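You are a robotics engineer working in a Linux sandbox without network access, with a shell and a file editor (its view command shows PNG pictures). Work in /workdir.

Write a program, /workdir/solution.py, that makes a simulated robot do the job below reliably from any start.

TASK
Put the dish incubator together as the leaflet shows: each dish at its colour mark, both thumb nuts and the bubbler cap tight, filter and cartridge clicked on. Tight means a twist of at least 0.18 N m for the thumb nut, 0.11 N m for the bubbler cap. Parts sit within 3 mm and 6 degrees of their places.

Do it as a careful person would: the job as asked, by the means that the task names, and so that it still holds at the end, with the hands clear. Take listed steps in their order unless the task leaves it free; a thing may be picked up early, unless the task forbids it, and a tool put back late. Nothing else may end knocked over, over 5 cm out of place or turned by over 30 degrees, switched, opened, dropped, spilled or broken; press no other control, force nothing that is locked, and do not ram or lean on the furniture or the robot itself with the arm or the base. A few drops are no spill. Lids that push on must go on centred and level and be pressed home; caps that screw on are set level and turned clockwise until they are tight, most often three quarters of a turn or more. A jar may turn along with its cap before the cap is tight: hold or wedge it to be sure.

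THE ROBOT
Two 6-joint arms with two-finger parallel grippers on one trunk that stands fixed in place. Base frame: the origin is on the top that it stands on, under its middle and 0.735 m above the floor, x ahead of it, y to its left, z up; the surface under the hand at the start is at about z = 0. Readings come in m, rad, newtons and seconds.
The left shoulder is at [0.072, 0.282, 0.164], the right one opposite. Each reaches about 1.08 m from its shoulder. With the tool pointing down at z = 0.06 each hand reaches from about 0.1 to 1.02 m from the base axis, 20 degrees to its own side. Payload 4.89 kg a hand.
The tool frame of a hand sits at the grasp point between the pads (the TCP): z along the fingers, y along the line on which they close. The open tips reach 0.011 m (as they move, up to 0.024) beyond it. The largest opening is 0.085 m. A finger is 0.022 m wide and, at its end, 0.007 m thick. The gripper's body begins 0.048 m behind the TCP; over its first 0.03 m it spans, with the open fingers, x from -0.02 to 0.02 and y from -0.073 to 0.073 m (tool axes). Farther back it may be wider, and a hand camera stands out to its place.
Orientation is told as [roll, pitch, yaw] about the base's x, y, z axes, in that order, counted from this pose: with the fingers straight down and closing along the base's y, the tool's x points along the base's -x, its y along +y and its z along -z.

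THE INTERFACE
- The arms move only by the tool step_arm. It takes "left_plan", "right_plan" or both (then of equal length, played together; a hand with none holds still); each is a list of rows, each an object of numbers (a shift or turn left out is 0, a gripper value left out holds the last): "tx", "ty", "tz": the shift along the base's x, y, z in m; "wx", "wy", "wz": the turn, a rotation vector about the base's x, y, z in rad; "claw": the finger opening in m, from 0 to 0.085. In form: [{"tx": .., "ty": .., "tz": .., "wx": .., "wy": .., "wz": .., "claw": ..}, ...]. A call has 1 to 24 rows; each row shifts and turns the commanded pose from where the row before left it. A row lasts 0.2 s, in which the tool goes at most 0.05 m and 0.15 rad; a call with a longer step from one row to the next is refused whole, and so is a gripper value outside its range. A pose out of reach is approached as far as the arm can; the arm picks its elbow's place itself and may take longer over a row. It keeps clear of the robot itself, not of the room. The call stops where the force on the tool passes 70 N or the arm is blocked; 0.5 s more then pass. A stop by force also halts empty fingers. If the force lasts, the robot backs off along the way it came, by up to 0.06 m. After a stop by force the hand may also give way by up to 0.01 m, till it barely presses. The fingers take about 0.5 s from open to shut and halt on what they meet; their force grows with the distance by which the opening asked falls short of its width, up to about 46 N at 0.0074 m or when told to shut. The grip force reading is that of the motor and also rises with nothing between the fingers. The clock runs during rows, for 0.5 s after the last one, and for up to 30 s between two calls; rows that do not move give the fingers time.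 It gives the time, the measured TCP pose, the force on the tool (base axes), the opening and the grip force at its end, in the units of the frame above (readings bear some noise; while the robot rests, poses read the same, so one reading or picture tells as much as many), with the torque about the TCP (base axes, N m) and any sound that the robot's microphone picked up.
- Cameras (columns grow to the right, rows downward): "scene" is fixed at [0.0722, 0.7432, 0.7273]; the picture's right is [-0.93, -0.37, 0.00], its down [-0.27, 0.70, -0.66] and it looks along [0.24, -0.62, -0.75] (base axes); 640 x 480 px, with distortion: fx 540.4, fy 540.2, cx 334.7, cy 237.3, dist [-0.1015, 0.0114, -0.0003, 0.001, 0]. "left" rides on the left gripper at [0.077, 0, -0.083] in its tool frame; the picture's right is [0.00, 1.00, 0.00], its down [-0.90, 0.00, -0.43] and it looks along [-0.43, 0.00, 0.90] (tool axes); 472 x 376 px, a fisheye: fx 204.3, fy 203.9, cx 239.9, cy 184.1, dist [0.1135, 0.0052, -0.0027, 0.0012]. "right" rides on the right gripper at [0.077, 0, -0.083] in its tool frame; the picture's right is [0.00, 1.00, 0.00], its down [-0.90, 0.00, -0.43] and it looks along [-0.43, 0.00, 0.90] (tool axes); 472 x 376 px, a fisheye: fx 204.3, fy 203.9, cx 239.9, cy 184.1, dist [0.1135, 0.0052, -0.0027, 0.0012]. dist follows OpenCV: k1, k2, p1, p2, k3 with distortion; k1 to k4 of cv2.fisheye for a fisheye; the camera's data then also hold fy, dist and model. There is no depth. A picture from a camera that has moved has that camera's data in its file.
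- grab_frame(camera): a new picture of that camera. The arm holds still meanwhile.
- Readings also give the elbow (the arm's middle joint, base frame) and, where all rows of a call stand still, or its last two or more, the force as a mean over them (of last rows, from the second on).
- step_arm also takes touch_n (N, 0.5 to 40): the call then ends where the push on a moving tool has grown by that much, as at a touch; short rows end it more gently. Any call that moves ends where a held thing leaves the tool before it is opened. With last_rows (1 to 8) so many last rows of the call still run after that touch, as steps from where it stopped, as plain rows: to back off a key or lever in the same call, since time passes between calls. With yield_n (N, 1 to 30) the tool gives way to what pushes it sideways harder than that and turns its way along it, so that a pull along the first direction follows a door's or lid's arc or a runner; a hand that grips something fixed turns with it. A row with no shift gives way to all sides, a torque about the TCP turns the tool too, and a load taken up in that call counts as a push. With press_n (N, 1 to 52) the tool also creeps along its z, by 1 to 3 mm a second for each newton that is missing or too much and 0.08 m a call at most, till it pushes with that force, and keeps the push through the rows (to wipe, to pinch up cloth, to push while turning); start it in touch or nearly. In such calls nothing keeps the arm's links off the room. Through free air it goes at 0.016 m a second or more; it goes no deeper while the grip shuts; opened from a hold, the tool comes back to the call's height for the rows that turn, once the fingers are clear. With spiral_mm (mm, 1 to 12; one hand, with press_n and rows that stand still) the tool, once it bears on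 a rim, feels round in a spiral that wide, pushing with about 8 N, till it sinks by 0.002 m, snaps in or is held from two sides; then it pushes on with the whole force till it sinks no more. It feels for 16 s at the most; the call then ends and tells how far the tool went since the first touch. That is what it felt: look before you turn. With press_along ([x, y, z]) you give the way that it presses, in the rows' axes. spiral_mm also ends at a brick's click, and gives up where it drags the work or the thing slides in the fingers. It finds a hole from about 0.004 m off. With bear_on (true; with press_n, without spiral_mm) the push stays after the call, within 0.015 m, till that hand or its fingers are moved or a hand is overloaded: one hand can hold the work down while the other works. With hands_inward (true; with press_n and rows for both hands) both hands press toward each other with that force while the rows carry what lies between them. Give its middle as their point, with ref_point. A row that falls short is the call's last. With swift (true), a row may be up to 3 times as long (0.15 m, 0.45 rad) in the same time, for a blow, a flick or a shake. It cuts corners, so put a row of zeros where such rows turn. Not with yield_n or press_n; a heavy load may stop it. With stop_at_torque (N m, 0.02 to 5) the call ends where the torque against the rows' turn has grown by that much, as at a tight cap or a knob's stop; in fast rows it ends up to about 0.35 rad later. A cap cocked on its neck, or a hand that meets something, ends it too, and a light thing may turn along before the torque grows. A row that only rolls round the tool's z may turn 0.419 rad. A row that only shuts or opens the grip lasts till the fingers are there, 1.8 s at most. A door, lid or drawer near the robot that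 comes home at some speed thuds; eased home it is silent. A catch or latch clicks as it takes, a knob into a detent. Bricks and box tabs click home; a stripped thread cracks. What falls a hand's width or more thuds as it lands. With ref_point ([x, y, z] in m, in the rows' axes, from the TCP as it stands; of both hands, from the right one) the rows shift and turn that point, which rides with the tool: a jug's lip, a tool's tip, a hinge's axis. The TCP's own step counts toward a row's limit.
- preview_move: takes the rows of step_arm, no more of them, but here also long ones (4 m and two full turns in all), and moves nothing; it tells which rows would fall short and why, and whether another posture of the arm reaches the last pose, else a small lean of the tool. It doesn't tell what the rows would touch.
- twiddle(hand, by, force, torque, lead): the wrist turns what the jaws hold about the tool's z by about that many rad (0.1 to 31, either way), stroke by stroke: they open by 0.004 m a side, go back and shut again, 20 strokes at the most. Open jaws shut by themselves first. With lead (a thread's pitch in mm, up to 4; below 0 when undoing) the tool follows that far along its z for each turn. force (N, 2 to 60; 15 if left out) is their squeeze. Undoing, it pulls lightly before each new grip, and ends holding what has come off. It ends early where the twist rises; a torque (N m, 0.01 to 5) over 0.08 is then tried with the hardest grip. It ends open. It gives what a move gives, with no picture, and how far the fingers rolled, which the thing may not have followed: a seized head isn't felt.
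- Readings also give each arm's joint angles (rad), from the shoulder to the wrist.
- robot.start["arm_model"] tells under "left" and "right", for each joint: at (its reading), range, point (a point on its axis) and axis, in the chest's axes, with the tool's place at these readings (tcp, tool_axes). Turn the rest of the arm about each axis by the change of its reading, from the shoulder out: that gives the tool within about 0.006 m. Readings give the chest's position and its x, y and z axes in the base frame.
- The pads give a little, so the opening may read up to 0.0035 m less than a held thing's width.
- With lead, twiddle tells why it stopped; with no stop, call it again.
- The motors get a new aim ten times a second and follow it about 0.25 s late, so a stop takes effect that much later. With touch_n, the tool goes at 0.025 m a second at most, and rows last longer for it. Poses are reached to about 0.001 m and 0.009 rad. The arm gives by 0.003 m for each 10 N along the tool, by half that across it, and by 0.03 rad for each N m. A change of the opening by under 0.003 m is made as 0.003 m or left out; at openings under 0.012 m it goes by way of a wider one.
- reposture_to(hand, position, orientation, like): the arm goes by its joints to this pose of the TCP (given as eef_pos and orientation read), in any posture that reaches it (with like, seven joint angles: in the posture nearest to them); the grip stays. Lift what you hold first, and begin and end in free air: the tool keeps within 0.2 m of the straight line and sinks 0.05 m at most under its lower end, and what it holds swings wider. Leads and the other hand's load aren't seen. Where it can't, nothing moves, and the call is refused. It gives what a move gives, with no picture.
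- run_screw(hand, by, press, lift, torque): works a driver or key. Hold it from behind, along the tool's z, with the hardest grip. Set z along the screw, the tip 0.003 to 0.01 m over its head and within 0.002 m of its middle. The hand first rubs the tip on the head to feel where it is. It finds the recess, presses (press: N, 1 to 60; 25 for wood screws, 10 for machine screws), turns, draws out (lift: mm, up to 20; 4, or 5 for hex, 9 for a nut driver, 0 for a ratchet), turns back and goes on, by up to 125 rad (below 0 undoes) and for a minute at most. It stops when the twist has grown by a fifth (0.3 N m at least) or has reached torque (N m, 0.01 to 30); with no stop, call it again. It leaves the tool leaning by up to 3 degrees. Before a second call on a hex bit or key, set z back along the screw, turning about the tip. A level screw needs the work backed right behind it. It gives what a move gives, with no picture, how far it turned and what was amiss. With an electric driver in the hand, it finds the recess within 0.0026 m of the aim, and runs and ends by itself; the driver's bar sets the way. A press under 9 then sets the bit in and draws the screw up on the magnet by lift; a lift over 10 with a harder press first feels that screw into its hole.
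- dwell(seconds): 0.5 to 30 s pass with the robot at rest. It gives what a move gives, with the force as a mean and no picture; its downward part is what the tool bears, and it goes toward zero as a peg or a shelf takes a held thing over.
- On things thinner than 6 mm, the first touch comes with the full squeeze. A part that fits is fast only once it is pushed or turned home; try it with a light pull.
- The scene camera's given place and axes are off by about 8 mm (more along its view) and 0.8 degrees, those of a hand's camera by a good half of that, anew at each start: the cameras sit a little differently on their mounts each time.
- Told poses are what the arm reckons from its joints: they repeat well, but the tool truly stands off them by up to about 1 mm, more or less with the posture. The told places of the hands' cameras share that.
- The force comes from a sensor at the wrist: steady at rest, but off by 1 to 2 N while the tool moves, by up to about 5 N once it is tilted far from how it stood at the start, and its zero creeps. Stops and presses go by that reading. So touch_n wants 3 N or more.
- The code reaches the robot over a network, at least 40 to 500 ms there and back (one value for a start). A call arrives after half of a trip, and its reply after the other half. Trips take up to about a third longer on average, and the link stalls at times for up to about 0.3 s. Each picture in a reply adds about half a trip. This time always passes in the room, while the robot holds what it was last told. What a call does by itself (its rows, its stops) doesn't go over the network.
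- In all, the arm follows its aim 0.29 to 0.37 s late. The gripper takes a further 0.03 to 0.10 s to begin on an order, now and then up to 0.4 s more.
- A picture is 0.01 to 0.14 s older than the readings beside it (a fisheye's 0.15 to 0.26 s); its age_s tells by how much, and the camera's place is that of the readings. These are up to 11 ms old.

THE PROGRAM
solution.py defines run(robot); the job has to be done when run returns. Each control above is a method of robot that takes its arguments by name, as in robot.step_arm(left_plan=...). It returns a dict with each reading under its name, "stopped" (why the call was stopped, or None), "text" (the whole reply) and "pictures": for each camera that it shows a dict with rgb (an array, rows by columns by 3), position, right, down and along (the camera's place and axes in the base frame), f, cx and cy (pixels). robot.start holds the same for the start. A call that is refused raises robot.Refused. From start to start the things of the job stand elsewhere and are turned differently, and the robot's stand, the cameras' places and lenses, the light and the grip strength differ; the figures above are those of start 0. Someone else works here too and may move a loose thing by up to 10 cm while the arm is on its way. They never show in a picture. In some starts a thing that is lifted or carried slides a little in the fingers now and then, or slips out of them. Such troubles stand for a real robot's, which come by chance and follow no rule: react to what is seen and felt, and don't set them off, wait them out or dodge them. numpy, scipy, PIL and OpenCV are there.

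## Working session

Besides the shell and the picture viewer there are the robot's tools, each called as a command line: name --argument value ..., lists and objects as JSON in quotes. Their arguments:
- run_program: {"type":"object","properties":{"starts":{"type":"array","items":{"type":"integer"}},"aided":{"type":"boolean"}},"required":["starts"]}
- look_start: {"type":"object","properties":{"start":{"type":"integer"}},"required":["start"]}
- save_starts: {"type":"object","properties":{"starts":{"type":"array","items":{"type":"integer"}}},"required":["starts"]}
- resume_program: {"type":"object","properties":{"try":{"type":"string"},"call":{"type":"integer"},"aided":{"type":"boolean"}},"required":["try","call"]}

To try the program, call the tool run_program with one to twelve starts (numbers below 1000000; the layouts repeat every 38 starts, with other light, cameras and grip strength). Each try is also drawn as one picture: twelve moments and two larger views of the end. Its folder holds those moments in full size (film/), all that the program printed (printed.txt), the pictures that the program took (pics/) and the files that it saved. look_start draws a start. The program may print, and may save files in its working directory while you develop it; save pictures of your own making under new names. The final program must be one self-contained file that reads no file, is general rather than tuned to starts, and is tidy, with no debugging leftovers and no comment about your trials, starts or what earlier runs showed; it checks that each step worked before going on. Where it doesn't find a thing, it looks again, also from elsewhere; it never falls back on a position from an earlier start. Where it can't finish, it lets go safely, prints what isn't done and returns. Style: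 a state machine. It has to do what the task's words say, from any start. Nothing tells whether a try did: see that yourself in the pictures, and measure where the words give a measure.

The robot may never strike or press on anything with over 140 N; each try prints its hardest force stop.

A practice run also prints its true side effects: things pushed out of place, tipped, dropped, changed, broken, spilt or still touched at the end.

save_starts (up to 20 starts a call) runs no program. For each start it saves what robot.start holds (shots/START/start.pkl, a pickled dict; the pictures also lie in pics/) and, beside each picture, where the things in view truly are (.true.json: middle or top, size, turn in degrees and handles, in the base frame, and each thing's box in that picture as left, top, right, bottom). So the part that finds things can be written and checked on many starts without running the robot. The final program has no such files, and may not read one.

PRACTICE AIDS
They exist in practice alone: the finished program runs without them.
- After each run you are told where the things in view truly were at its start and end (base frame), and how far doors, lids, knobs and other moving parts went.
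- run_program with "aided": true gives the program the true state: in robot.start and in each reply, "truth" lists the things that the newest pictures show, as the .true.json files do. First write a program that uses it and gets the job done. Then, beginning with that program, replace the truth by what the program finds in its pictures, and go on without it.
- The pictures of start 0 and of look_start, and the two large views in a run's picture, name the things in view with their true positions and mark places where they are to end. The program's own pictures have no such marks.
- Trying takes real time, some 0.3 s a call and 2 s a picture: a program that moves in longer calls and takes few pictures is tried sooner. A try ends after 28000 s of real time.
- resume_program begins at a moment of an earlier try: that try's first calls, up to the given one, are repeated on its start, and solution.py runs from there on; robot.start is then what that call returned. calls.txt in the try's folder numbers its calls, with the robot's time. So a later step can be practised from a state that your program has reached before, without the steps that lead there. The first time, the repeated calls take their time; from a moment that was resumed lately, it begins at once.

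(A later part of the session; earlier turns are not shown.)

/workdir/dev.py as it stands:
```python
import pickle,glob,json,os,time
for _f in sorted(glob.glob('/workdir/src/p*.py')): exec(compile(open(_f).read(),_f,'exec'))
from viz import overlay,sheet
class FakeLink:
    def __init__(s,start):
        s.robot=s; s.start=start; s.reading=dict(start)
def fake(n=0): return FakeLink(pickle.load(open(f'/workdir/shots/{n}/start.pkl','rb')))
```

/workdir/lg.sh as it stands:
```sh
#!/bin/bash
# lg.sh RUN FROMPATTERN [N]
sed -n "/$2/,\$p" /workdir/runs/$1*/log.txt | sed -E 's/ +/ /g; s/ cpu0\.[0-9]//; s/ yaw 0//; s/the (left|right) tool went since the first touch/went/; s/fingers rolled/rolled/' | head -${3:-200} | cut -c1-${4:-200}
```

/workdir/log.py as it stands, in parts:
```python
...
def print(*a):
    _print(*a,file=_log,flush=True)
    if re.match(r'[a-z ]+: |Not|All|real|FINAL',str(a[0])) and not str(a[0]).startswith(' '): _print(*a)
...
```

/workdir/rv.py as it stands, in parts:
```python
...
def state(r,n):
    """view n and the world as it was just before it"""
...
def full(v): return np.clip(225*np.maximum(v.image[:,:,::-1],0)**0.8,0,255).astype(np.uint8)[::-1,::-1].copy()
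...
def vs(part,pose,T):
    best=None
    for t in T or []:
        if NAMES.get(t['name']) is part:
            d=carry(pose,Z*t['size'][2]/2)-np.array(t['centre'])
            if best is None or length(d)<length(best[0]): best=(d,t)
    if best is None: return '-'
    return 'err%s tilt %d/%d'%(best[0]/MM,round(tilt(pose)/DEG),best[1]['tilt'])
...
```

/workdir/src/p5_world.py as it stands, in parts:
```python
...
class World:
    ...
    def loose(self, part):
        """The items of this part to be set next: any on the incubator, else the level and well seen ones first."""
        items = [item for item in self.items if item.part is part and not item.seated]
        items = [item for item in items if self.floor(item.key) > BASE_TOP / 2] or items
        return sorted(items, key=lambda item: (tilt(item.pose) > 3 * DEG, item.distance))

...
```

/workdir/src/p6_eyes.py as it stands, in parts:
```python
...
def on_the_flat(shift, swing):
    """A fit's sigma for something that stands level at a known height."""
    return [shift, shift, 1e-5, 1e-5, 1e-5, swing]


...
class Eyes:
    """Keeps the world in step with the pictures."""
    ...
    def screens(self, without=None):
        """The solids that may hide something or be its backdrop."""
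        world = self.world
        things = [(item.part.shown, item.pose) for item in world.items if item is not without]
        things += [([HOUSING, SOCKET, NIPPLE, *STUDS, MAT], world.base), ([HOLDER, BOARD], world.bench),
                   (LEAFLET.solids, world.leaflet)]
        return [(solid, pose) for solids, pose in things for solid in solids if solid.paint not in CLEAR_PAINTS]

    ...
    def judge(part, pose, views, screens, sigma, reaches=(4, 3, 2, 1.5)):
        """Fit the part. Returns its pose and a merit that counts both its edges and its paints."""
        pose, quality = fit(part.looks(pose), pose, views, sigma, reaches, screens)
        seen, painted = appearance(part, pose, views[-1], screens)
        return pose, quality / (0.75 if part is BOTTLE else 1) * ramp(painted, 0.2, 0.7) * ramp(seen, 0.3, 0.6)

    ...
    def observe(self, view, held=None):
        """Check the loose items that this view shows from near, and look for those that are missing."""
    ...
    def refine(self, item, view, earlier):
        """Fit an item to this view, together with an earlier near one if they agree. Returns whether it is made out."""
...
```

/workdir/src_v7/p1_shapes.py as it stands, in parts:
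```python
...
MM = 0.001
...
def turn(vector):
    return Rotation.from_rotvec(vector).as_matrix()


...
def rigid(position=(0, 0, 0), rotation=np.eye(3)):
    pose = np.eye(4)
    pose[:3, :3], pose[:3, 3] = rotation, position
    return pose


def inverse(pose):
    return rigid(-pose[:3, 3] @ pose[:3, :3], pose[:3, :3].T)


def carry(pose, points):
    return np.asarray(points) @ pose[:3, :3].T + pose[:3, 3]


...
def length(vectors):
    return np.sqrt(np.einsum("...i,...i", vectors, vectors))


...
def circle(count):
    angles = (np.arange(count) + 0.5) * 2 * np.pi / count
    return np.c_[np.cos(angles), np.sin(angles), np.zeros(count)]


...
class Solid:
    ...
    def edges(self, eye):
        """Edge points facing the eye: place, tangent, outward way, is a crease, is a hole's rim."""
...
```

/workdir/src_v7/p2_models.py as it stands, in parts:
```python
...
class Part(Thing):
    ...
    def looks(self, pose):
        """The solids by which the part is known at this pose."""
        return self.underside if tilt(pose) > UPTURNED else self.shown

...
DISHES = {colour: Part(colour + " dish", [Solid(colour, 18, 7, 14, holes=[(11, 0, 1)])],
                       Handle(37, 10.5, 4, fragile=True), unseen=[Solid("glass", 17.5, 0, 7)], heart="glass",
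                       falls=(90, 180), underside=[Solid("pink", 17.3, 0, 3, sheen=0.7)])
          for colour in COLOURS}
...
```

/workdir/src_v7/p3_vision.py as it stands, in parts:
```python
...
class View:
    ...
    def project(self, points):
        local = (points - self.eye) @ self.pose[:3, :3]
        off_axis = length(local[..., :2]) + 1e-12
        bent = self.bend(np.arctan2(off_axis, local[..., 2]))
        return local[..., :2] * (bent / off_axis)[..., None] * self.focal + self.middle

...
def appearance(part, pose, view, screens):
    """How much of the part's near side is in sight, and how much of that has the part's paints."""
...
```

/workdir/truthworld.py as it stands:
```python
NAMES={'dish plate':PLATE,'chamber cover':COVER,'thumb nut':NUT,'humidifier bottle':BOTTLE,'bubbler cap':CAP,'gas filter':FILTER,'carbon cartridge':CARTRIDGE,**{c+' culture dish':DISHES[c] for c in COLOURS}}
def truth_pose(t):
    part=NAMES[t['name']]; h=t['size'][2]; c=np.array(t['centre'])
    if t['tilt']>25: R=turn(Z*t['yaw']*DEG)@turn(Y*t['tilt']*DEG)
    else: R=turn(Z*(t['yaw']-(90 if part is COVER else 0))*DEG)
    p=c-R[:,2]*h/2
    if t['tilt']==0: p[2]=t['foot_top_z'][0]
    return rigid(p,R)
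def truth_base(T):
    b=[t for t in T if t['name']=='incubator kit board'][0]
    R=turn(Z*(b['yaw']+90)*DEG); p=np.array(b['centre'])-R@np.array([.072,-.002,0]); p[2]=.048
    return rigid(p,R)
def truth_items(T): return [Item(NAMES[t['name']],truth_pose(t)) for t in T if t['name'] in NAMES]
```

run_program --starts '[172,173,174,175,176,177,178,182,183,185,188,189]' --aided true

```text
start 172: the program ran to its end; ended at 1196 s after 460 calls; force stops 0; side effects: none; picture: runs/043_start172/film.png
truly, at the start (base frame, m): dish plate middle [0.304, 0.23, 0.015], turned -93.0 degrees; dish plate middle [0.259, 0.365, 0.015], turned -115.0 degrees; blue culture dish middle [0.212, -0.23, 0.015], turned 76.0 degrees; red culture dish middle [0.342, -0.17, 0.015], turned 48.0 degrees; green culture dish middle [0.341, -0.286, 0.015], turned -39.0 degrees; yellow culture dish middle [0.251, -0.163, 0.015], turned 129.0 degrees; chamber cover middle [0.512, 0.322, 0.037], turned 25.0 degrees; humidifier bottle middle [0.424, -0.095, 0.042], turned -26.0 degrees; thumb nut middle [0.197, -0.306, 0.015], turned -62.0 degrees; thumb nut middle [0.292, -0.336, 0.015], turned 96.0 degrees; bubbler cap middle [0.365, -0.352, 0.025], turned -161.0 degrees; gas filter middle [0.407, -0.227, 0.024], turned -146.0 degrees; carbon cartridge middle [0.468, -0.211, 0.021], turned 133.0 degrees; incubator leaflet middle [0.627, -0.008, 0.133], turned -96.0 degrees; incubator kit board middle [0.359, 0.018, 0.023], turned -96.0 degrees; incubator base middle [0.287, 0.025, 0.055], turned -96.0 degrees
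truly, at the end (base frame, m): dish plate middle [0.297, 0.121, 0.055], turned -96.0 degrees; dish plate middle [0.287, 0.035, 0.055], turned -95.0 degrees; blue culture dish middle [0.322, 0.119, 0.064], turned 112.0 degrees; red culture dish middle [0.313, 0.032, 0.064], turned 26.0 degrees; green culture dish middle [0.271, 0.125, 0.064], turned 36.0 degrees; yellow culture dish middle [0.262, 0.038, 0.064], turned 63.0 degrees; chamber cover middle [0.292, 0.077, 0.077], turned -96.0 degrees; humidifier bottle middle [0.308, -0.066, 0.082], turned -5.0 degrees; thumb nut middle [0.336, 0.074, 0.093], turned 15.0 degrees; thumb nut middle [0.248, 0.082, 0.093], turned 73.0 degrees; bubbler cap middle [0.308, -0.066, 0.099], turned -35.0 degrees; gas filter middle [0.308, -0.066, 0.137], turned -120.0 degrees; carbon cartridge middle [0.238, -0.067, 0.077], turned -131.0 degrees
yellow dish: the fingers did not close on it
cartridge: the right hand did not get where it was sent: stopped in row 12 (right hand): the held thing left the tool; the commanded pose is now the measured one
All done.
real 2973 s, calls 460, pictures 70

start 173: the program ran to its end; ended at 1256 s after 449 calls; force stops 0; side effects: none; picture: runs/043_start173/film.png
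truly, at the start (base frame, m): dish plate middle [0.16, 0.146, 0.013], turned 97.0 degrees; dish plate middle [0.176, 0.276, 0.015], turned 172.0 degrees; blue culture dish middle [0.268, -0.286, 0.015], turned -84.0 degrees; red culture dish middle [0.327, -0.206, 0.015], turned 152.0 degrees; green culture dish middle [0.333, -0.279, 0.015], turned -84.0 degrees; yellow culture dish middle [0.238, -0.217, 0.015], turned -160.0 degrees; chamber cover middle [0.387, 0.235, 0.037], turned -84.0 degrees; humidifier bottle middle [0.424, 0.06, 0.042], turned 53.0 degrees; thumb nut middle [0.291, -0.399, 0.015], turned 28.0 degrees; thumb nut middle [0.381, -0.373, 0.015], turned 109.0 degrees; bubbler cap middle [0.513, -0.307, 0.025], turned -70.0 degrees; gas filter middle [0.39, -0.253, 0.024], turned 163.0 degrees; carbon cartridge middle [0.483, -0.221, 0.021], turned -158.0 degrees; incubator leaflet middle [0.613, 0.009, 0.133], turned -84.0 degrees; incubator kit board middle [0.345, -0.021, 0.023], turned -84.0 degrees; incubator base middle [0.273, -0.029, 0.055], turned -84.0 degrees
truly, at the end (base frame, m): dish plate middle [0.272, -0.02, 0.055], turned 97.0 degrees; dish plate middle [0.261, 0.065, 0.055], turned -83.0 degrees; blue culture dish middle [0.287, 0.069, 0.064], turned 17.0 degrees; red culture dish middle [0.299, -0.017, 0.064], turned 102.0 degrees; green culture dish middle [0.235, 0.061, 0.064], turned -49.0 degrees; yellow culture dish middle [0.246, -0.023, 0.064], turned 101.0 degrees; chamber cover middle [0.267, 0.022, 0.077], turned -84.0 degrees; humidifier bottle middle [0.314, -0.115, 0.082], turned 8.0 degrees; thumb nut middle [0.31, 0.028, 0.093], turned 55.0 degrees; thumb nut middle [0.223, 0.018, 0.093], turned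 150.0 degrees; bubbler cap middle [0.314, -0.115, 0.099], turned -127.0 degrees; gas filter middle [0.314, -0.115, 0.137], turned -114.0 degrees; carbon cartridge middle [0.245, -0.13, 0.077], turned 164.0 degrees
thumb nut: it is no longer where it was seen
All done.
real 3113 s, calls 449, pictures 68

start 174: the program ran to its end; ended at 1199 s after 428 calls; force stops 0; side effects: none; picture: runs/043_start174/film.png
truly, at the start (base frame, m): dish plate middle [0.399, -0.031, 0.015], turned -77.0 degrees; dish plate middle [0.394, 0.164, 0.015], turned 27.0 degrees; blue culture dish middle [0.276, -0.292, 0.015], turned -77.0 degrees; red culture dish middle [0.325, -0.214, 0.015], turned -77.0 degrees; green culture dish middle [0.339, -0.277, 0.015], turned -77.0 degrees; yellow culture dish middle [0.236, -0.224, 0.015], turned -110.0 degrees; chamber cover middle [0.351, 0.324, 0.037], turned 44.0 degrees; humidifier bottle middle [0.4, -0.337, 0.042], turned 22.0 degrees; thumb nut middle [0.307, -0.34, 0.015], turned -48.0 degrees; thumb nut middle [0.354, -0.342, 0.015], turned -77.0 degrees; bubbler cap middle [0.525, -0.324, 0.025], turned 16.0 degrees; gas filter middle [0.405, -0.262, 0.024], turned -77.0 degrees; carbon cartridge middle [0.492, -0.211, 0.021], turned -38.0 degrees; incubator leaflet middle [0.585, 0.04, 0.133], turned -77.0 degrees; incubator kit board middle [0.322, -0.02, 0.023], turned -77.0 degrees; incubator base middle [0.252, -0.036, 0.055], turned -77.0 degrees
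truly, at the end (base frame, m): dish plate middle [0.229, 0.057, 0.055], turned -77.0 degrees; dish plate middle [0.249, -0.027, 0.055], turned 103.0 degrees; blue culture dish middle [0.255, 0.063, 0.064], turned 38.0 degrees; red culture dish middle [0.274, -0.022, 0.064], turned -126.0 degrees; green culture dish middle [0.205, 0.051, 0.064], turned -2.0 degrees; yellow culture dish middle [0.224, -0.033, 0.064], turned 147.0 degrees; chamber cover middle [0.239, 0.015, 0.077], turned -77.0 degrees; humidifier bottle middle [0.301, -0.117, 0.082], turned 14.0 degrees; thumb nut middle [0.282, 0.025, 0.093], turned -46.0 degrees; thumb nut middle [0.196, 0.005, 0.093], turned -82.0 degrees; bubbler cap middle [0.301, -0.117, 0.099], turned -117.0 degrees; gas filter middle [0.301, -0.117, 0.137], turned -60.0 degrees; carbon cartridge middle [0.234, -0.14, 0.077], turned 176.0 degrees
All done.
real 3111 s, calls 428, pictures 64

start 175: the program ran to its end; ended at 1336 s after 460 calls; force stops 0; side effects: none; picture: runs/043_start175/film.png
truly, at the start (base frame, m): dish plate middle [0.398, -0.031, 0.015], turned -9.0 degrees; dish plate middle [0.242, 0.368, 0.015], turned 129.0 degrees; blue culture dish middle [0.212, -0.21, 0.015], turned -91.0 degrees; red culture dish middle [0.278, -0.146, 0.015], turned -91.0 degrees; green culture dish middle [0.299, -0.242, 0.015], turned 81.0 degrees; yellow culture dish middle [0.213, -0.145, 0.015], turned -91.0 degrees; chamber cover middle [0.395, 0.292, 0.037], turned -91.0 degrees; humidifier bottle middle [0.414, 0.148, 0.042], turned 150.0 degrees; thumb nut middle [0.186, -0.268, 0.015], turned -31.0 degrees; thumb nut middle [0.302, -0.294, 0.015], turned 160.0 degrees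; bubbler cap middle [0.427, -0.265, 0.025], turned -148.0 degrees; gas filter middle [0.363, -0.227, 0.024], turned 4.0 degrees; carbon cartridge middle [0.417, -0.213, 0.037], turned -91.0 degrees; incubator leaflet middle [0.59, 0.039, 0.133], turned -91.0 degrees; incubator kit board middle [0.321, 0.043, 0.023], turned -91.0 degrees; incubator base middle [0.249, 0.045, 0.055], turned -91.0 degrees
truly, at the end (base frame, m): dish plate middle [0.249, 0.053, 0.055], turned -91.0 degrees; dish plate middle [0.249, 0.138, 0.055], turned 89.0 degrees; blue culture dish middle [0.276, 0.138, 0.064], turned -67.0 degrees; red culture dish middle [0.275, 0.052, 0.064], turned -91.0 degrees; green culture dish middle [0.223, 0.139, 0.064], turned 79.0 degrees; yellow culture dish middle [0.224, 0.053, 0.064], turned 159.0 degrees; chamber cover middle [0.25, 0.097, 0.077], turned 90.0 degrees; humidifier bottle middle [0.278, -0.046, 0.082], turned 90.0 degrees; thumb nut middle [0.205, 0.097, 0.093], turned -58.0 degrees; thumb nut middle [0.293, 0.096, 0.093], turned -179.0 degrees; bubbler cap middle [0.278, -0.046, 0.099], turned -108.0 degrees; gas filter middle [0.278, -0.046, 0.137], turned 83.0 degrees; carbon cartridge middle [0.208, -0.053, 0.077], turned -59.0 degrees
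thumb nut: the fingers did not close on it
thumb nut: it is no longer where it was seen
All done.
real 3343 s, calls 460, pictures 71

start 176: the program ran to its end; ended at 1313 s after 479 calls; force stops 0; side effects: none; picture: runs/043_start176/film.png
truly, at the start (base frame, m): dish plate middle [0.226, 0.229, 0.015], turned -88.0 degrees; dish plate middle [0.203, 0.376, 0.015], turned 63.0 degrees; blue culture dish middle [0.286, -0.221, 0.015], turned -84.0 degrees; red culture dish middle [0.383, -0.139, 0.015], turned -51.0 degrees; green culture dish middle [0.351, -0.213, 0.015], turned -84.0 degrees; yellow culture dish middle [0.273, -0.148, 0.015], turned 53.0 degrees; chamber cover middle [0.432, 0.361, 0.037], turned 174.0 degrees; humidifier bottle middle [0.419, 0.052, 0.042], turned -14.0 degrees; thumb nut middle [0.318, -0.314, 0.015], turned 32.0 degrees; thumb nut middle [0.396, -0.296, 0.015], turned 108.0 degrees; bubbler cap middle [0.509, -0.306, 0.025], turned 6.0 degrees; gas filter middle [0.435, -0.213, 0.024], turned 138.0 degrees; carbon cartridge middle [0.528, -0.151, 0.021], turned 88.0 degrees; incubator leaflet middle [0.63, 0.075, 0.133], turned -84.0 degrees; incubator kit board middle [0.362, 0.045, 0.023], turned -84.0 degrees; incubator base middle [0.29, 0.036, 0.055], turned -84.0 degrees
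truly, at the end (base frame, m): dish plate middle [0.279, 0.131, 0.055], turned -84.0 degrees; dish plate middle [0.29, 0.045, 0.055], turned -83.0 degrees; blue culture dish middle [0.305, 0.133, 0.064], turned -3.0 degrees; red culture dish middle [0.315, 0.048, 0.064], turned 50.0 degrees; green culture dish middle [0.253, 0.128, 0.064], turned -65.0 degrees; yellow culture dish middle [0.264, 0.042, 0.064], turned -61.0 degrees; chamber cover middle [0.284, 0.088, 0.077], turned 97.0 degrees; humidifier bottle middle [0.331, -0.048, 0.082], turned 7.0 degrees; thumb nut middle [0.328, 0.093, 0.093], turned 88.0 degrees; thumb nut middle [0.241, 0.083, 0.093], turned 138.0 degrees; bubbler cap middle [0.331, -0.048, 0.099], turned 117.0 degrees; gas filter middle [0.331, -0.048, 0.137], turned -155.0 degrees; carbon cartridge middle [0.262, -0.065, 0.077], turned -156.0 degrees
dish plate: the right hand did not get all the way down
All done.
real 3441 s, calls 479, pictures 68

start 177: the program ran to its end; ended at 1129 s after 429 calls; force stops 0; side effects: none; picture: runs/043_start177/film.png
truly, at the start (base frame, m): dish plate middle [0.409, -0.078, 0.015], turned -128.0 degrees; dish plate middle [0.198, 0.217, 0.015], turned -139.0 degrees; blue culture dish middle [0.203, -0.255, 0.015], turned -93.0 degrees; red culture dish middle [0.271, -0.193, 0.015], turned -93.0 degrees; green culture dish middle [0.268, -0.258, 0.015], turned -93.0 degrees; yellow culture dish middle [0.206, -0.19, 0.015], turned -93.0 degrees; chamber cover middle [0.465, 0.308, 0.037], turned -26.0 degrees; humidifier bottle middle [0.451, -0.19, 0.042], turned 11.0 degrees; thumb nut middle [0.211, -0.362, 0.015], turned 45.0 degrees; thumb nut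 middle [0.271, -0.375, 0.015], turned -170.0 degrees; bubbler cap middle [0.338, -0.307, 0.025], turned 84.0 degrees; gas filter middle [0.345, -0.237, 0.024], turned -133.0 degrees; carbon cartridge middle [0.454, -0.256, 0.021], turned 110.0 degrees; incubator leaflet middle [0.59, -0.018, 0.133], turned -93.0 degrees; incubator kit board middle [0.32, -0.005, 0.023], turned -93.0 degrees; incubator base middle [0.249, -0.002, 0.055], turned -93.0 degrees
truly, at the end (base frame, m): dish plate middle [0.248, 0.007, 0.055], turned -93.0 degrees; dish plate middle [0.252, 0.094, 0.055], turned 87.0 degrees; blue culture dish middle [0.279, 0.093, 0.064], turned -74.0 degrees; red culture dish middle [0.274, 0.006, 0.064], turned -101.0 degrees; green culture dish middle [0.226, 0.095, 0.064], turned -75.0 degrees; yellow culture dish middle [0.222, 0.009, 0.064], turned 161.0 degrees; chamber cover middle [0.25, 0.052, 0.077], turned -93.0 degrees; humidifier bottle middle [0.274, -0.093, 0.082], turned -3.0 degrees; thumb nut middle [0.295, 0.048, 0.093], turned 108.0 degrees; thumb nut middle [0.207, 0.053, 0.093], turned -159.0 degrees; bubbler cap middle [0.274, -0.093, 0.099], turned 130.0 degrees; gas filter middle [0.274, -0.093, 0.137], turned -163.0 degrees; carbon cartridge middle [0.204, -0.097, 0.077], turned 95.0 degrees
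All done.
real 2868 s, calls 429, pictures 65

start 178: the program ran to its end; ended at 1422 s after 495 calls; force stops 0; side effects: none; picture: runs/043_start178/film.png
truly, at the start (base frame, m): dish plate middle [0.224, 0.242, 0.015], turned -6.0 degrees; dish plate middle [0.275, 0.372, 0.015], turned -178.0 degrees; blue culture dish middle [0.213, -0.227, 0.015], turned -95.0 degrees; red culture dish middle [0.287, -0.183, 0.015], turned -96.0 degrees; green culture dish middle [0.231, -0.29, 0.015], turned -3.0 degrees; yellow culture dish middle [0.223, -0.176, 0.015], turned -96.0 degrees; chamber cover middle [0.47, 0.337, 0.037], turned -108.0 degrees; humidifier bottle middle [0.392, -0.005, 0.042], turned -174.0 degrees; thumb nut middle [0.182, -0.347, 0.015], turned -62.0 degrees; thumb nut middle [0.299, -0.338, 0.015], turned -63.0 degrees; bubbler cap middle [0.387, -0.375, 0.025], turned 143.0 degrees; gas filter middle [0.358, -0.229, 0.024], turned -109.0 degrees; carbon cartridge middle [0.391, -0.289, 0.021], turned -72.0 degrees; incubator leaflet middle [0.616, -0.029, 0.133], turned -96.0 degrees; incubator kit board middle [0.348, 0.001, 0.023], turned -96.0 degrees; incubator base middle [0.277, 0.009, 0.055], turned -96.0 degrees
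truly, at the end (base frame, m): dish plate middle [0.286, 0.104, 0.055], turned -97.0 degrees; dish plate middle [0.278, 0.017, 0.055], turned 83.0 degrees; blue culture dish middle [0.311, 0.102, 0.064], turned -57.0 degrees; red culture dish middle [0.304, 0.015, 0.064], turned -98.0 degrees; green culture dish middle [0.261, 0.108, 0.064], turned -3.0 degrees; yellow culture dish middle [0.252, 0.02, 0.064], turned 166.0 degrees; chamber cover middle [0.282, 0.06, 0.077], turned 84.0 degrees; humidifier bottle middle [0.298, -0.083, 0.082], turned 173.0 degrees; thumb nut middle [0.326, 0.056, 0.093], turned -2.0 degrees; thumb nut middle [0.238, 0.065, 0.093], turned -63.0 degrees; bubbler cap middle [0.298, -0.083, 0.099], turned -6.0 degrees; gas filter middle [0.298, -0.083, 0.137], turned -163.0 degrees; carbon cartridge middle [0.227, -0.084, 0.077], turned -130.0 degrees
thumb nut: the fingers did not close on it
All done.
real 3565 s, calls 495, pictures 71

start 182: the program ran to its end; ended at 1369 s after 516 calls; force stops 0; side effects: none; picture: runs/043_start182/film.png
truly, at the start (base frame, m): dish plate middle [0.232, 0.294, 0.015], turned -84.0 degrees; dish plate middle [0.239, 0.389, 0.015], turned -91.0 degrees; blue culture dish middle [0.235, -0.213, 0.015], turned -68.0 degrees; red culture dish middle [0.29, -0.099, 0.015], turned -87.0 degrees; green culture dish middle [0.293, -0.164, 0.015], turned -87.0 degrees; yellow culture dish middle [0.225, -0.103, 0.015], turned -87.0 degrees; chamber cover middle [0.374, 0.347, 0.037], turned -87.0 degrees; humidifier bottle middle [0.368, 0.22, 0.042], turned -56.0 degrees; thumb nut middle [0.241, -0.269, 0.015], turned -146.0 degrees; thumb nut middle [0.308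, -0.272, 0.015], turned 15.0 degrees; bubbler cap middle [0.361, -0.246, 0.025], turned 1.0 degrees; gas filter middle [0.36, -0.172, 0.024], turned -160.0 degrees; carbon cartridge middle [0.412, -0.198, 0.021], turned 166.0 degrees; incubator leaflet middle [0.589, 0.067, 0.133], turned -86.0 degrees; incubator kit board middle [0.319, 0.093, 0.023], turned -87.0 degrees
truly, at the end (base frame, m): dish plate middle [0.241, 0.184, 0.055], turned -86.0 degrees; dish plate middle [0.247, 0.098, 0.055], turned 93.0 degrees; blue culture dish middle [0.267, 0.187, 0.064], turned -67.0 degrees; red culture dish middle [0.272, 0.099, 0.064], turned -93.0 degrees; green culture dish middle [0.215, 0.182, 0.064], turned -87.0 degrees; yellow culture dish middle [0.22, 0.097, 0.064], turned -112.0 degrees; chamber cover middle [0.243, 0.141, 0.077], turned 94.0 degrees; humidifier bottle middle [0.283, 0.001, 0.082], turned -176.0 degrees; thumb nut middle [0.287, 0.143, 0.093], turned -127.0 degrees; thumb nut middle [0.2, 0.138, 0.093], turned 22.0 degrees; bubbler cap middle [0.283, 0.001, 0.099], turned -108.0 degrees; gas filter middle [0.283, 0.001, 0.137], turned -87.0 degrees; carbon cartridge middle [0.213, -0.011, 0.077], turned -140.0 degrees
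yellow dish: the right hand did not get where it was sent: stopped in row 17 (right hand): the held thing left the tool; the commanded pose is now the measured one
All done.
real 3307 s, calls 516, pictures 75

start 183: the program ran to its end; ended at 1262 s after 456 calls; force stops 0; side effects: none; picture: runs/043_start183/film.png
truly, at the start (base frame, m): dish plate middle [0.283, 0.313, 0.015], turned 128.0 degrees; dish plate middle [0.495, 0.101, 0.015], turned 174.0 degrees; blue culture dish middle [0.224, -0.222, 0.015], turned -98.0 degrees; red culture dish middle [0.306, -0.158, 0.015], turned 104.0 degrees; green culture dish middle [0.289, -0.23, 0.015], turned -98.0 degrees; yellow culture dish middle [0.21, -0.165, 0.015], turned 86.0 degrees; chamber cover middle [0.498, 0.3, 0.037], turned 82.0 degrees; humidifier bottle middle [0.464, -0.093, 0.042], turned -128.0 degrees; thumb nut middle [0.218, -0.306, 0.015], turned -70.0 degrees; thumb nut middle [0.27, -0.31, 0.015], turned -15.0 degrees; bubbler cap middle [0.401, -0.335, 0.025], turned -146.0 degrees; gas filter middle [0.342, -0.268, 0.024], turned -139.0 degrees; carbon cartridge middle [0.451, -0.286, 0.021], turned -147.0 degrees; incubator leaflet middle [0.629, -0.018, 0.133], turned -98.0 degrees; incubator kit board middle [0.362, 0.017, 0.023], turned -98.0 degrees; incubator base middle [0.29, 0.027, 0.055], turned -98.0 degrees
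truly, at the end (base frame, m): dish plate middle [0.302, 0.122, 0.055], turned 83.0 degrees; dish plate middle [0.292, 0.037, 0.055], turned 82.0 degrees; blue culture dish middle [0.329, 0.12, 0.064], turned 38.0 degrees; red culture dish middle [0.318, 0.034, 0.064], turned 61.0 degrees; green culture dish middle [0.276, 0.125, 0.064], turned -87.0 degrees; yellow culture dish middle [0.265, 0.04, 0.064], turned 125.0 degrees; chamber cover middle [0.297, 0.079, 0.077], turned -98.0 degrees; humidifier bottle middle [0.309, -0.067, 0.082], turned -98.0 degrees; thumb nut middle [0.34, 0.073, 0.093], turned -65.0 degrees; thumb nut middle [0.253, 0.084, 0.093], turned 55.0 degrees; bubbler cap middle [0.309, -0.067, 0.099], turned -14.0 degrees; gas filter middle [0.309, -0.067, 0.137], turned 176.0 degrees; carbon cartridge middle [0.238, -0.065, 0.077], turned 134.0 degrees
cover: the left hand did not get where it was sent: stopped in row 5 (left hand): the held thing left the tool; the commanded pose is now the measured one
All done.
real 3101 s, calls 456, pictures 69

start 185: the program ran to its end; ended at 305 s after 154 calls; force stops 0; side effects: none; picture: runs/043_start185/film.png
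truly, at the start (base frame, m): dish plate middle [0.216, 0.216, 0.015], turned 86.0 degrees; dish plate middle [0.272, 0.346, 0.015], turned 12.0 degrees; blue culture dish middle [0.282, -0.251, 0.015], turned -84.0 degrees; red culture dish middle [0.34, -0.179, 0.015], turned -84.0 degrees; green culture dish middle [0.349, -0.265, 0.015], turned -128.0 degrees; yellow culture dish middle [0.276, -0.186, 0.015], turned -84.0 degrees; chamber cover middle [0.422, 0.253, 0.037], turned 94.0 degrees; humidifier bottle middle [0.275, -0.37, 0.042], turned 44.0 degrees; thumb nut middle [0.289, -0.317, 0.015], turned -84.0 degrees; thumb nut middle [0.334, -0.33, 0.015], turned -77.0 degrees; bubbler cap middle [0.435, -0.325, 0.025], turned -59.0 degrees; gas filter middle [0.415, -0.197, 0.024], turned -169.0 degrees; carbon cartridge middle [0.52, -0.181, 0.021], turned -84.0 degrees; incubator leaflet middle [0.629, 0.041, 0.133], turned -84.0 degrees; incubator kit board middle [0.361, 0.014, 0.023], turned -84.0 degrees; incubator base middle [0.29, 0.006, 0.055], turned -84.0 degrees
truly, at the end (base frame, m): dish plate middle [0.279, 0.101, 0.055], turned 96.0 degrees; dish plate middle [0.288, 0.015, 0.055], turned -84.0 degrees; blue culture dish middle [0.324, 0.029, 0.068], turned -105.0 degrees; red culture dish middle [0.34, -0.179, 0.015], turned -84.0 degrees; green culture dish middle [0.349, -0.265, 0.015], turned -128.0 degrees; yellow culture dish middle [0.276, -0.186, 0.015], turned -84.0 degrees; chamber cover middle [0.422, 0.253, 0.037], turned 94.0 degrees; humidifier bottle middle [0.275, -0.37, 0.042], turned 44.0 degrees; thumb nut middle [0.289, -0.317, 0.015], turned -84.0 degrees; thumb nut middle [0.334, -0.33, 0.015], turned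 -77.0 degrees; bubbler cap middle [0.42, -0.335, 0.025], turned -149.0 degrees; gas filter middle [0.415, -0.197, 0.024], turned -169.0 degrees; carbon cartridge middle [0.517, -0.182, 0.021], turned -169.0 degrees
blue dish: the right hand did not get where it was sent: stopped in row 21 (right hand): the held thing left the tool; the commanded pose is now the measured one
blue dish: it lies otherwise than it seemed
blue dish: neither hand can take it
blue dish: it lies otherwise than it seemed
blue dish: neither hand can take it
blue dish: neither hand can take it
blue dish: it lies otherwise than it seemed
Not done: blue dish, red dish, green dish, yellow dish, cover, thumb nut, thumb nut, bottle, bubbler cap, gas filter, cartridge
real 656 s, calls 154, pictures 34

start 188: the program ran to its end; ended at 1116 s after 421 calls; force stops 0; side effects: none; picture: runs/043_start188/film.png
truly, at the start (base frame, m): dish plate middle [0.199, 0.219, 0.015], turned 89.0 degrees; dish plate middle [0.24, 0.34, 0.015], turned 177.0 degrees; blue culture dish middle [0.258, -0.231, 0.015], turned -85.0 degrees; red culture dish middle [0.317, -0.16, 0.015], turned -85.0 degrees; green culture dish middle [0.322, -0.225, 0.015], turned -85.0 degrees; yellow culture dish middle [0.252, -0.166, 0.015], turned -85.0 degrees; chamber cover middle [0.388, 0.288, 0.037], turned -85.0 degrees; humidifier bottle middle [0.435, -0.048, 0.042], turned -84.0 degrees; thumb nut middle [0.252, -0.286, 0.015], turned 33.0 degrees; thumb nut middle [0.319, -0.311, 0.015], turned -137.0 degrees; bubbler cap middle [0.386, -0.331, 0.025], turned 112.0 degrees; gas filter middle [0.39, -0.219, 0.024], turned -85.0 degrees; carbon cartridge middle [0.508, -0.238,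 0.021], turned -98.0 degrees; incubator leaflet middle [0.609, 0.056, 0.133], turned -85.0 degrees; incubator kit board middle [0.34, 0.032, 0.023], turned -85.0 degrees; incubator base middle [0.268, 0.026, 0.055], turned -85.0 degrees
truly, at the end (base frame, m): dish plate middle [0.259, 0.121, 0.055], turned -85.0 degrees; dish plate middle [0.266, 0.034, 0.055], turned 95.0 degrees; blue culture dish middle [0.285, 0.123, 0.064], turned -35.0 degrees; red culture dish middle [0.292, 0.036, 0.064], turned -96.0 degrees; green culture dish middle [0.234, 0.12, 0.064], turned -65.0 degrees; yellow culture dish middle [0.24, 0.032, 0.064], turned 169.0 degrees; chamber cover middle [0.264, 0.078, 0.077], turned -84.0 degrees; humidifier bottle middle [0.306, -0.061, 0.082], turned -84.0 degrees; thumb nut middle [0.307, 0.082, 0.093], turned 64.0 degrees; thumb nut middle [0.219, 0.074, 0.093], turned -169.0 degrees; bubbler cap middle [0.306, -0.061, 0.099], turned -75.0 degrees; gas filter middle [0.306, -0.061, 0.137], turned -42.0 degrees; carbon cartridge middle [0.238, -0.075, 0.077], turned -176.0 degrees
All done.
real 2743 s, calls 421, pictures 64

start 189: the program ran to its end; ended at 1194 s after 430 calls; force stops 0; side effects: none; picture: runs/043_start189/film.png
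truly, at the start (base frame, m): dish plate middle [0.314, 0.256, 0.015], turned -93.0 degrees; dish plate middle [0.317, 0.417, 0.015], turned -97.0 degrees; blue culture dish middle [0.233, -0.198, 0.015], turned -96.0 degrees; red culture dish middle [0.305, -0.14, 0.015], turned -96.0 degrees; green culture dish middle [0.298, -0.205, 0.015], turned -96.0 degrees; yellow culture dish middle [0.241, -0.133, 0.015], turned -96.0 degrees; chamber cover middle [0.504, 0.337, 0.037], turned -12.0 degrees; humidifier bottle middle [0.463, -0.136, 0.042], turned -66.0 degrees; thumb nut middle [0.226, -0.264, 0.015], turned -96.0 degrees; thumb nut middle [0.345, -0.3, 0.015], turned -64.0 degrees; bubbler cap middle [0.429, -0.32, 0.025], turned 37.0 degrees; gas filter middle [0.391, -0.246, 0.024], turned 39.0 degrees; carbon cartridge middle [0.485, -0.221, 0.021], turned -163.0 degrees; incubator leaflet middle [0.634, 0.014, 0.133], turned -96.0 degrees; incubator kit board middle [0.366, 0.044, 0.023], turned -96.0 degrees
truly, at the end (base frame, m): dish plate middle [0.303, 0.147, 0.055], turned -96.0 degrees; dish plate middle [0.294, 0.06, 0.055], turned -96.0 degrees; blue culture dish middle [0.33, 0.144, 0.064], turned -82.0 degrees; red culture dish middle [0.32, 0.058, 0.064], turned -102.0 degrees; green culture dish middle [0.278, 0.149, 0.064], turned -97.0 degrees; yellow culture dish middle [0.269, 0.063, 0.064], turned 159.0 degrees; chamber cover middle [0.3, 0.104, 0.077], turned -96.0 degrees; humidifier bottle middle [0.315, -0.04, 0.082], turned -6.0 degrees; thumb nut middle [0.343, 0.099, 0.093], turned -89.0 degrees; thumb nut middle [0.256, 0.109, 0.093], turned -76.0 degrees; bubbler cap middle [0.315, -0.04, 0.099], turned 54.0 degrees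; gas filter middle [0.315, -0.04, 0.137], turned 162.0 degrees; carbon cartridge middle [0.244, -0.041, 0.077], turned 115.0 degrees
All done.
real 2869 s, calls 430, pictures 65
```

```bash
cd /workdir; ./lg.sh 043_start185 'grip  *blue' 60 200; python3 rv.py 043_start185 21 22 23 24 25 26; ./lg.sh 043_start176 'survey' 16 260
```

```text
grip blue dish c91 v20 t171 r387 w 36.8
 . step_arm ['stopped in row 21 (right hand): the held thing left the tool'] z 170.2
 follow miss [ 0.2 -59. 54.7] at [306.6 42.9 170.2] 70.0727383444997 t: 175.8 ; left_eef_pos: [0.3303, 0.2199, 0.6198] ; left_orientation: [0.002, 0.002, 0.005] ; left_contact_force: [-0.2, -0.3, -0.4
deliver blue dish c93 v20 t176 r399 hold err[ 24.7 293.9 132.7] tilt 0/0 base[-0.6 -0.8]
blue dish: the right hand did not get where it was sent: stopped in row 21 (right hand): the held thing left the tool; the commanded pose is now the measured one
recover blue dish c94 v20 t177 r401 
seek blue dish c101 v20 t184 r413 
inspect blue dish c104 v22 t187 r419 cpu1.0 
plan blue dish c106 v23 t187 r463 cpu13.9 right lean 30/60 gap 7.1/3.4 aside True
approach blue dish c110 v23 t207 r473 cpu1.6 err[ 3.2 8.8 -11. ] tilt 175/180
blue dish: it lies otherwise than it seemed
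recover blue dish c110 v24 t207 r473 
inspect blue dish c114 v24 t215 r484 
plan blue dish c114 v25 t215 r487 cpu2.1 
blue dish: neither hand can take it
recover blue dish c114 v25 t215 r487 
seek blue dish c117 v25 t222 r497 
inspect blue dish c120 v26 t225 r503 cpu1.0 
plan blue dish c122 v27 t225 r517 cpu3.8 right lean 32/39 gap 6.2/8.8 aside True
approach blue dish c126 v27 t235 r528 cpu2.1 err[-0.6 8.7 -9.8] tilt 175/180
blue dish: it lies otherwise than it seemed
recover blue dish c126 v28 t235 r528 
inspect blue dish c130 v28 t245 r544 
plan blue dish c130 v29 t245 r546 cpu2.2 
blue dish: neither hand can take it
recover blue dish c130 v29 t245 r546 
seek blue dish c135 v29 t256 r564 
inspect blue dish c138 v30 t259 r570 cpu1.0 
plan blue dish c138 v31 t259 r571 cpu1.2 
blue dish: neither hand can take it
recover blue dish c138 v31 t259 r571 
seek blue dish c142 v31 t271 r589 
inspect blue dish c145 v32 t274 r595 cpu1.0 
plan blue dish c147 v33 t274 r630 cpu14.2 right lean 30/60 gap 7.1/3.4 aside True
approach blue dish c152 v33 t298 r646 cpu1.7 err[ 3.6 8.5 -11.3] tilt 175/180
blue dish: it lies otherwise than it seemed
give_up blue dish c152 v34 t298 r646 
Not done: blue dish, red dish, green dish, yellow dish, cover, thumb nut, thumb nut, bottle, bubbler cap, gas filter, cartridge
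finish blue dish c154 v34 t305 r656 
real 656 s, calls 154, pictures 34
survey None c30 v0 t46 r144 cpu25.9 missing [] {'blue': (69, 93), 'red': (69, 7), 'green': (-69, 93), 'yellow': (-69, 7)} cam [array([1.2, 1.8, 4.7]), array([-0.8, -1.9, -0.1])]
inspect dish plate c35 v10 t78 r182 
plan dish plate c37 v11 t78 r184 left lean 0/0 gap 4.4/8.1 aside False
approach dish plate c41 v11 t84 r191 err[ 0.8 -0.1 -0.5] tilt 0/0 yaw -1
grip dish plate c44 v12 t90 r202 w 55.9
deliver dish plate c47 v12 t94 r214 hold err[ 1. -0.4 1.2] tilt 0/0 base[ 0.5 -0.1]
 feel True [-0.1 0.2 0.7] F [ 0.4 1.4 -1.4]
seat dish plate c52 v13 t105 r237 
 settle dish plate m 0.52 d[-0.5 -0.1 -0. ] a0.1 err[ 0.3 -0.8 -0.5] tilt 0/0 base[ 0.3 -0.2]
check dish plate c53 v13 t105 r239 
inspect dish plate c57 v14 t110 r248 
plan dish plate c61 v15 t116 r257 right lean 15/15 gap 7.6/7.7 aside False
approach dish plate c66 v15 t125 r271 err[ 0.8 -0.2 -0.5] tilt 0/0 yaw -0
 lower stop [-0.6 0.2 12.8] [-0.6 0.7 0.3] [-10. -10. 3.]
grip dish plate c68 v16 t129 r277 w 75.9
dish plate: the right hand did not get all the way down
```

View /workdir/view/a.png

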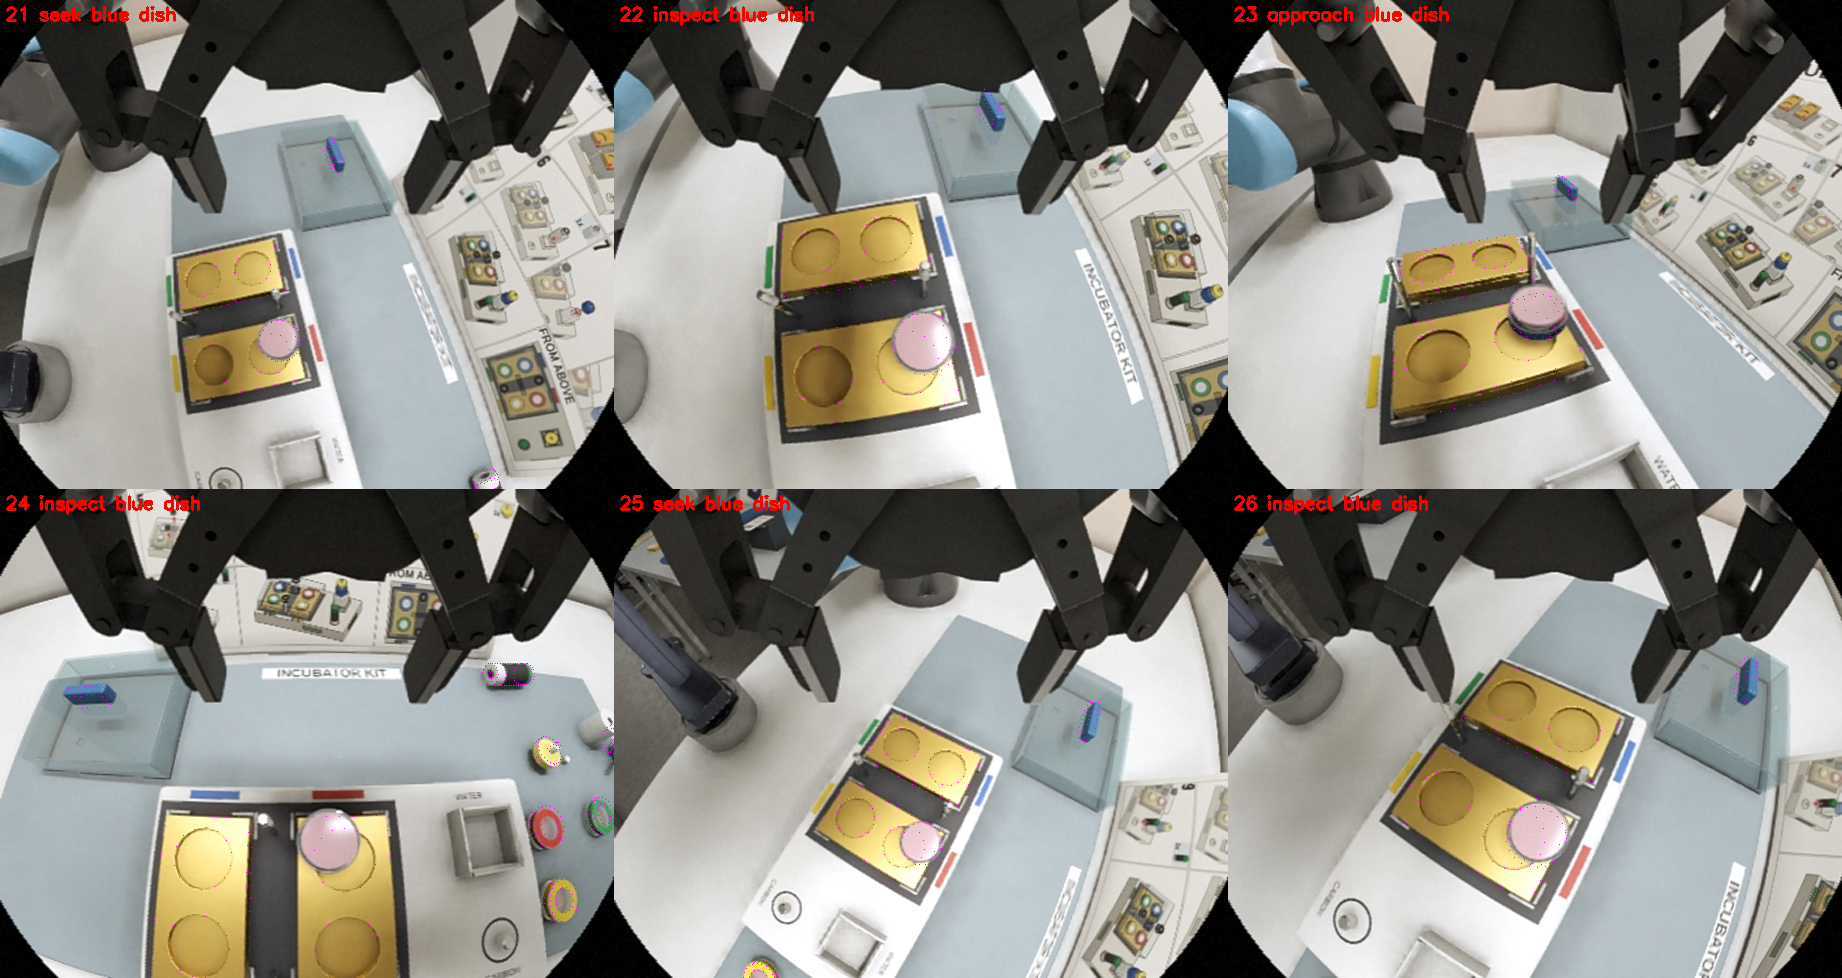

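```bash
cd /workdir && cat > t69.py <<'E'
from rv import *
r='043_start185'; P=DISHES['blue']
ims=[]
_m=Eyes.measure
def measure(self,part,pose,views,screens):
    p,m=_m(self,part,pose,views,screens)
    if part is P and VERB: print('      measure',len(views),vs(P,pose,views[-1].truth),'->',vs(P,p,views[-1].truth),'%.2f'%m)
    return p,m
Eyes.measure=measure
for n in (21,22,23,24,27,30):
    VERB=n in (23,24)
    v,w,e=state(r,n); w.upset.add(P); L=w.loose(P); earlier=L[0].view if L else None
    print(n,v.label,'before',[vs(P,i.pose,v.truth) for i in L]); e.observe(v); L=w.loose(P); print('   observed',[vs(P,i.pose,v.truth) for i in L])
    if L and v.label!='seek': print('   refined',e.refine(L[0],v,earlier),vs(P,L[0].pose,v.truth))
    tp=rigid((.324,.029,.075),turn(np.pi*X)); print('   true',e.judge(P,tp,[v],e.screens(L[0]),on_the_flat(2*MM,1e-5))[1],appearance(P,tp,v,e.screens(L[0])))
    u=v; p=L[0].pose; c=u.project(tp[:3,3]); s=0.035*u.focal[0]/length(u.eye-tp[:3,3]); k=150/s
    M=np.float32([[k,0,150-k*c[0]],[0,k,150-k*c[1]]]); im=cv2.warpAffine(full(u)[::-1,::-1].copy(),M,(300,300),flags=cv2.INTER_CUBIC)
    for pp,col in ((p,(255,0,255)),(tp,(0,160,0))):
      for so in P.looks(pp):
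        for q in u.project(carry(pp,so.edges(carry(inverse(pp),u.eye))[:,:3])): cv2.circle(im,tuple(int(a) for a in M@[*q,1]),1,col,-1)
    ims.append(im[::-1,::-1])
cv2.imwrite('view/a.png',np.hstack(ims))
E
python3 t69.py
```

```text
21 seek before []
   observed ['err[ 1.7 -1.7  0. ] tilt 180/180']
   true 0.5425670672864993 (np.float64(1.0000000000148963), np.float64(0.8044067133668041))
22 inspect before ['err[ 1.7 -1.7  0. ] tilt 180/180']
   observed ['err[ 1.7 -1.7  0. ] tilt 180/180']
   refined True err[ 1.5 -1.9  0. ] tilt 180/180
   true 0.37098952234629 (np.float64(1.0000000000148241), np.float64(0.7081699498993292))
23 approach before ['err[ 1.5 -1.9  0. ] tilt 180/180']
      measure 1 err[ 2.3 -1.4  0. ] tilt 180/180 -> err[ 2.2  1.6 -3.7] tilt 171/180 0.44
      measure 1 err[  3.9  10.7 -13.1] tilt 180/180 -> err[  3.4   9.6 -11.8] tilt 176/180 0.44
   observed ['err[  3.4   9.6 -11.8] tilt 176/180']
      measure 2 err[  3.7  10.6 -13.1] tilt 180/180 -> err[  3.2   8.6 -10.8] tilt 175/180 0.10
      measure 2 err[  3.3   8.9 -11.8] tilt 180/180 -> err[2.  1.7 0. ] tilt 180/180 0.19
      measure 2 err[  3.6   9.6 -11.8] tilt 176/180 -> err[  3.    7.9 -10.1] tilt 174/180 0.09
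      measure 1 err[  3.6   9.7 -11.8] tilt 176/180 -> err[  3.4   9.5 -11.6] tilt 175/180 0.51
      measure 1 err[  3.4   9.1 -11.8] tilt 180/180 -> err[  3.2   8.8 -11. ] tilt 175/180 0.55
      measure 1 err[  3.8  10.7 -13.1] tilt 180/180 -> err[  3.4   9.5 -11.8] tilt 176/180 0.44
   refined True err[  3.2   8.8 -11. ] tilt 175/180
   true 0.2532953259124877 (np.float64(1.0000000000271054), np.float64(0.7159799908197536))
24 inspect before ['err[  3.2   8.8 -11. ] tilt 175/180']
      measure 1 err[  1.   -1.8 -13.1] tilt 180/180 -> err[ 0. -2.  0.] tilt 180/180 0.37
      measure 1 err[ 0.3 -0.5  0. ] tilt 180/180 -> err[ 1.6 -0.2 -4.1] tilt 161/180 0.49
   observed ['err[ 1.6 -0.2 -4.1] tilt 161/180']
      measure 2 err[ 1.1 -0.2 -4.1] tilt 161/180 -> err[ 1.7  0.5 -6.6] tilt 156/180 0.40
      measure 2 err[ 1.6  0.3 -3.9] tilt 180/180 -> err[ 0.9 -0.6 -3.7] tilt 172/180 0.33
      measure 2 err[1.6 0.8 0. ] tilt 180/180 -> err[ 1.  -1.  -1.1] tilt 170/180 0.30
   refined True err[ 1.7  0.5 -6.6] tilt 156/180
   true 0.30959746395166127 (np.float64(1.0000000000148228), np.float64(0.6915481218110737))
27 approach before ['err[ 1.  -1.7 -2.7] tilt 159/180']
   observed ['err[ -0.7  10.  -11.3] tilt 177/180']
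   refined True err[-0.6  8.7 -9.8] tilt 175/180
   true 0.17201646264477943 (np.float64(1.000000000029315), np.float64(0.6166862975501648))
30 inspect before ['err[ 1.5 -0.8  0. ] tilt 180/180']
   observed ['err[ 1.5 -0.8  0. ] tilt 180/180']
   refined True err[ 0.9  1.3 -7. ] tilt 159/180
   true 0.49818636211067346 (np.float64(1.000000000014828), np.float64(0.8008757029795602))
```

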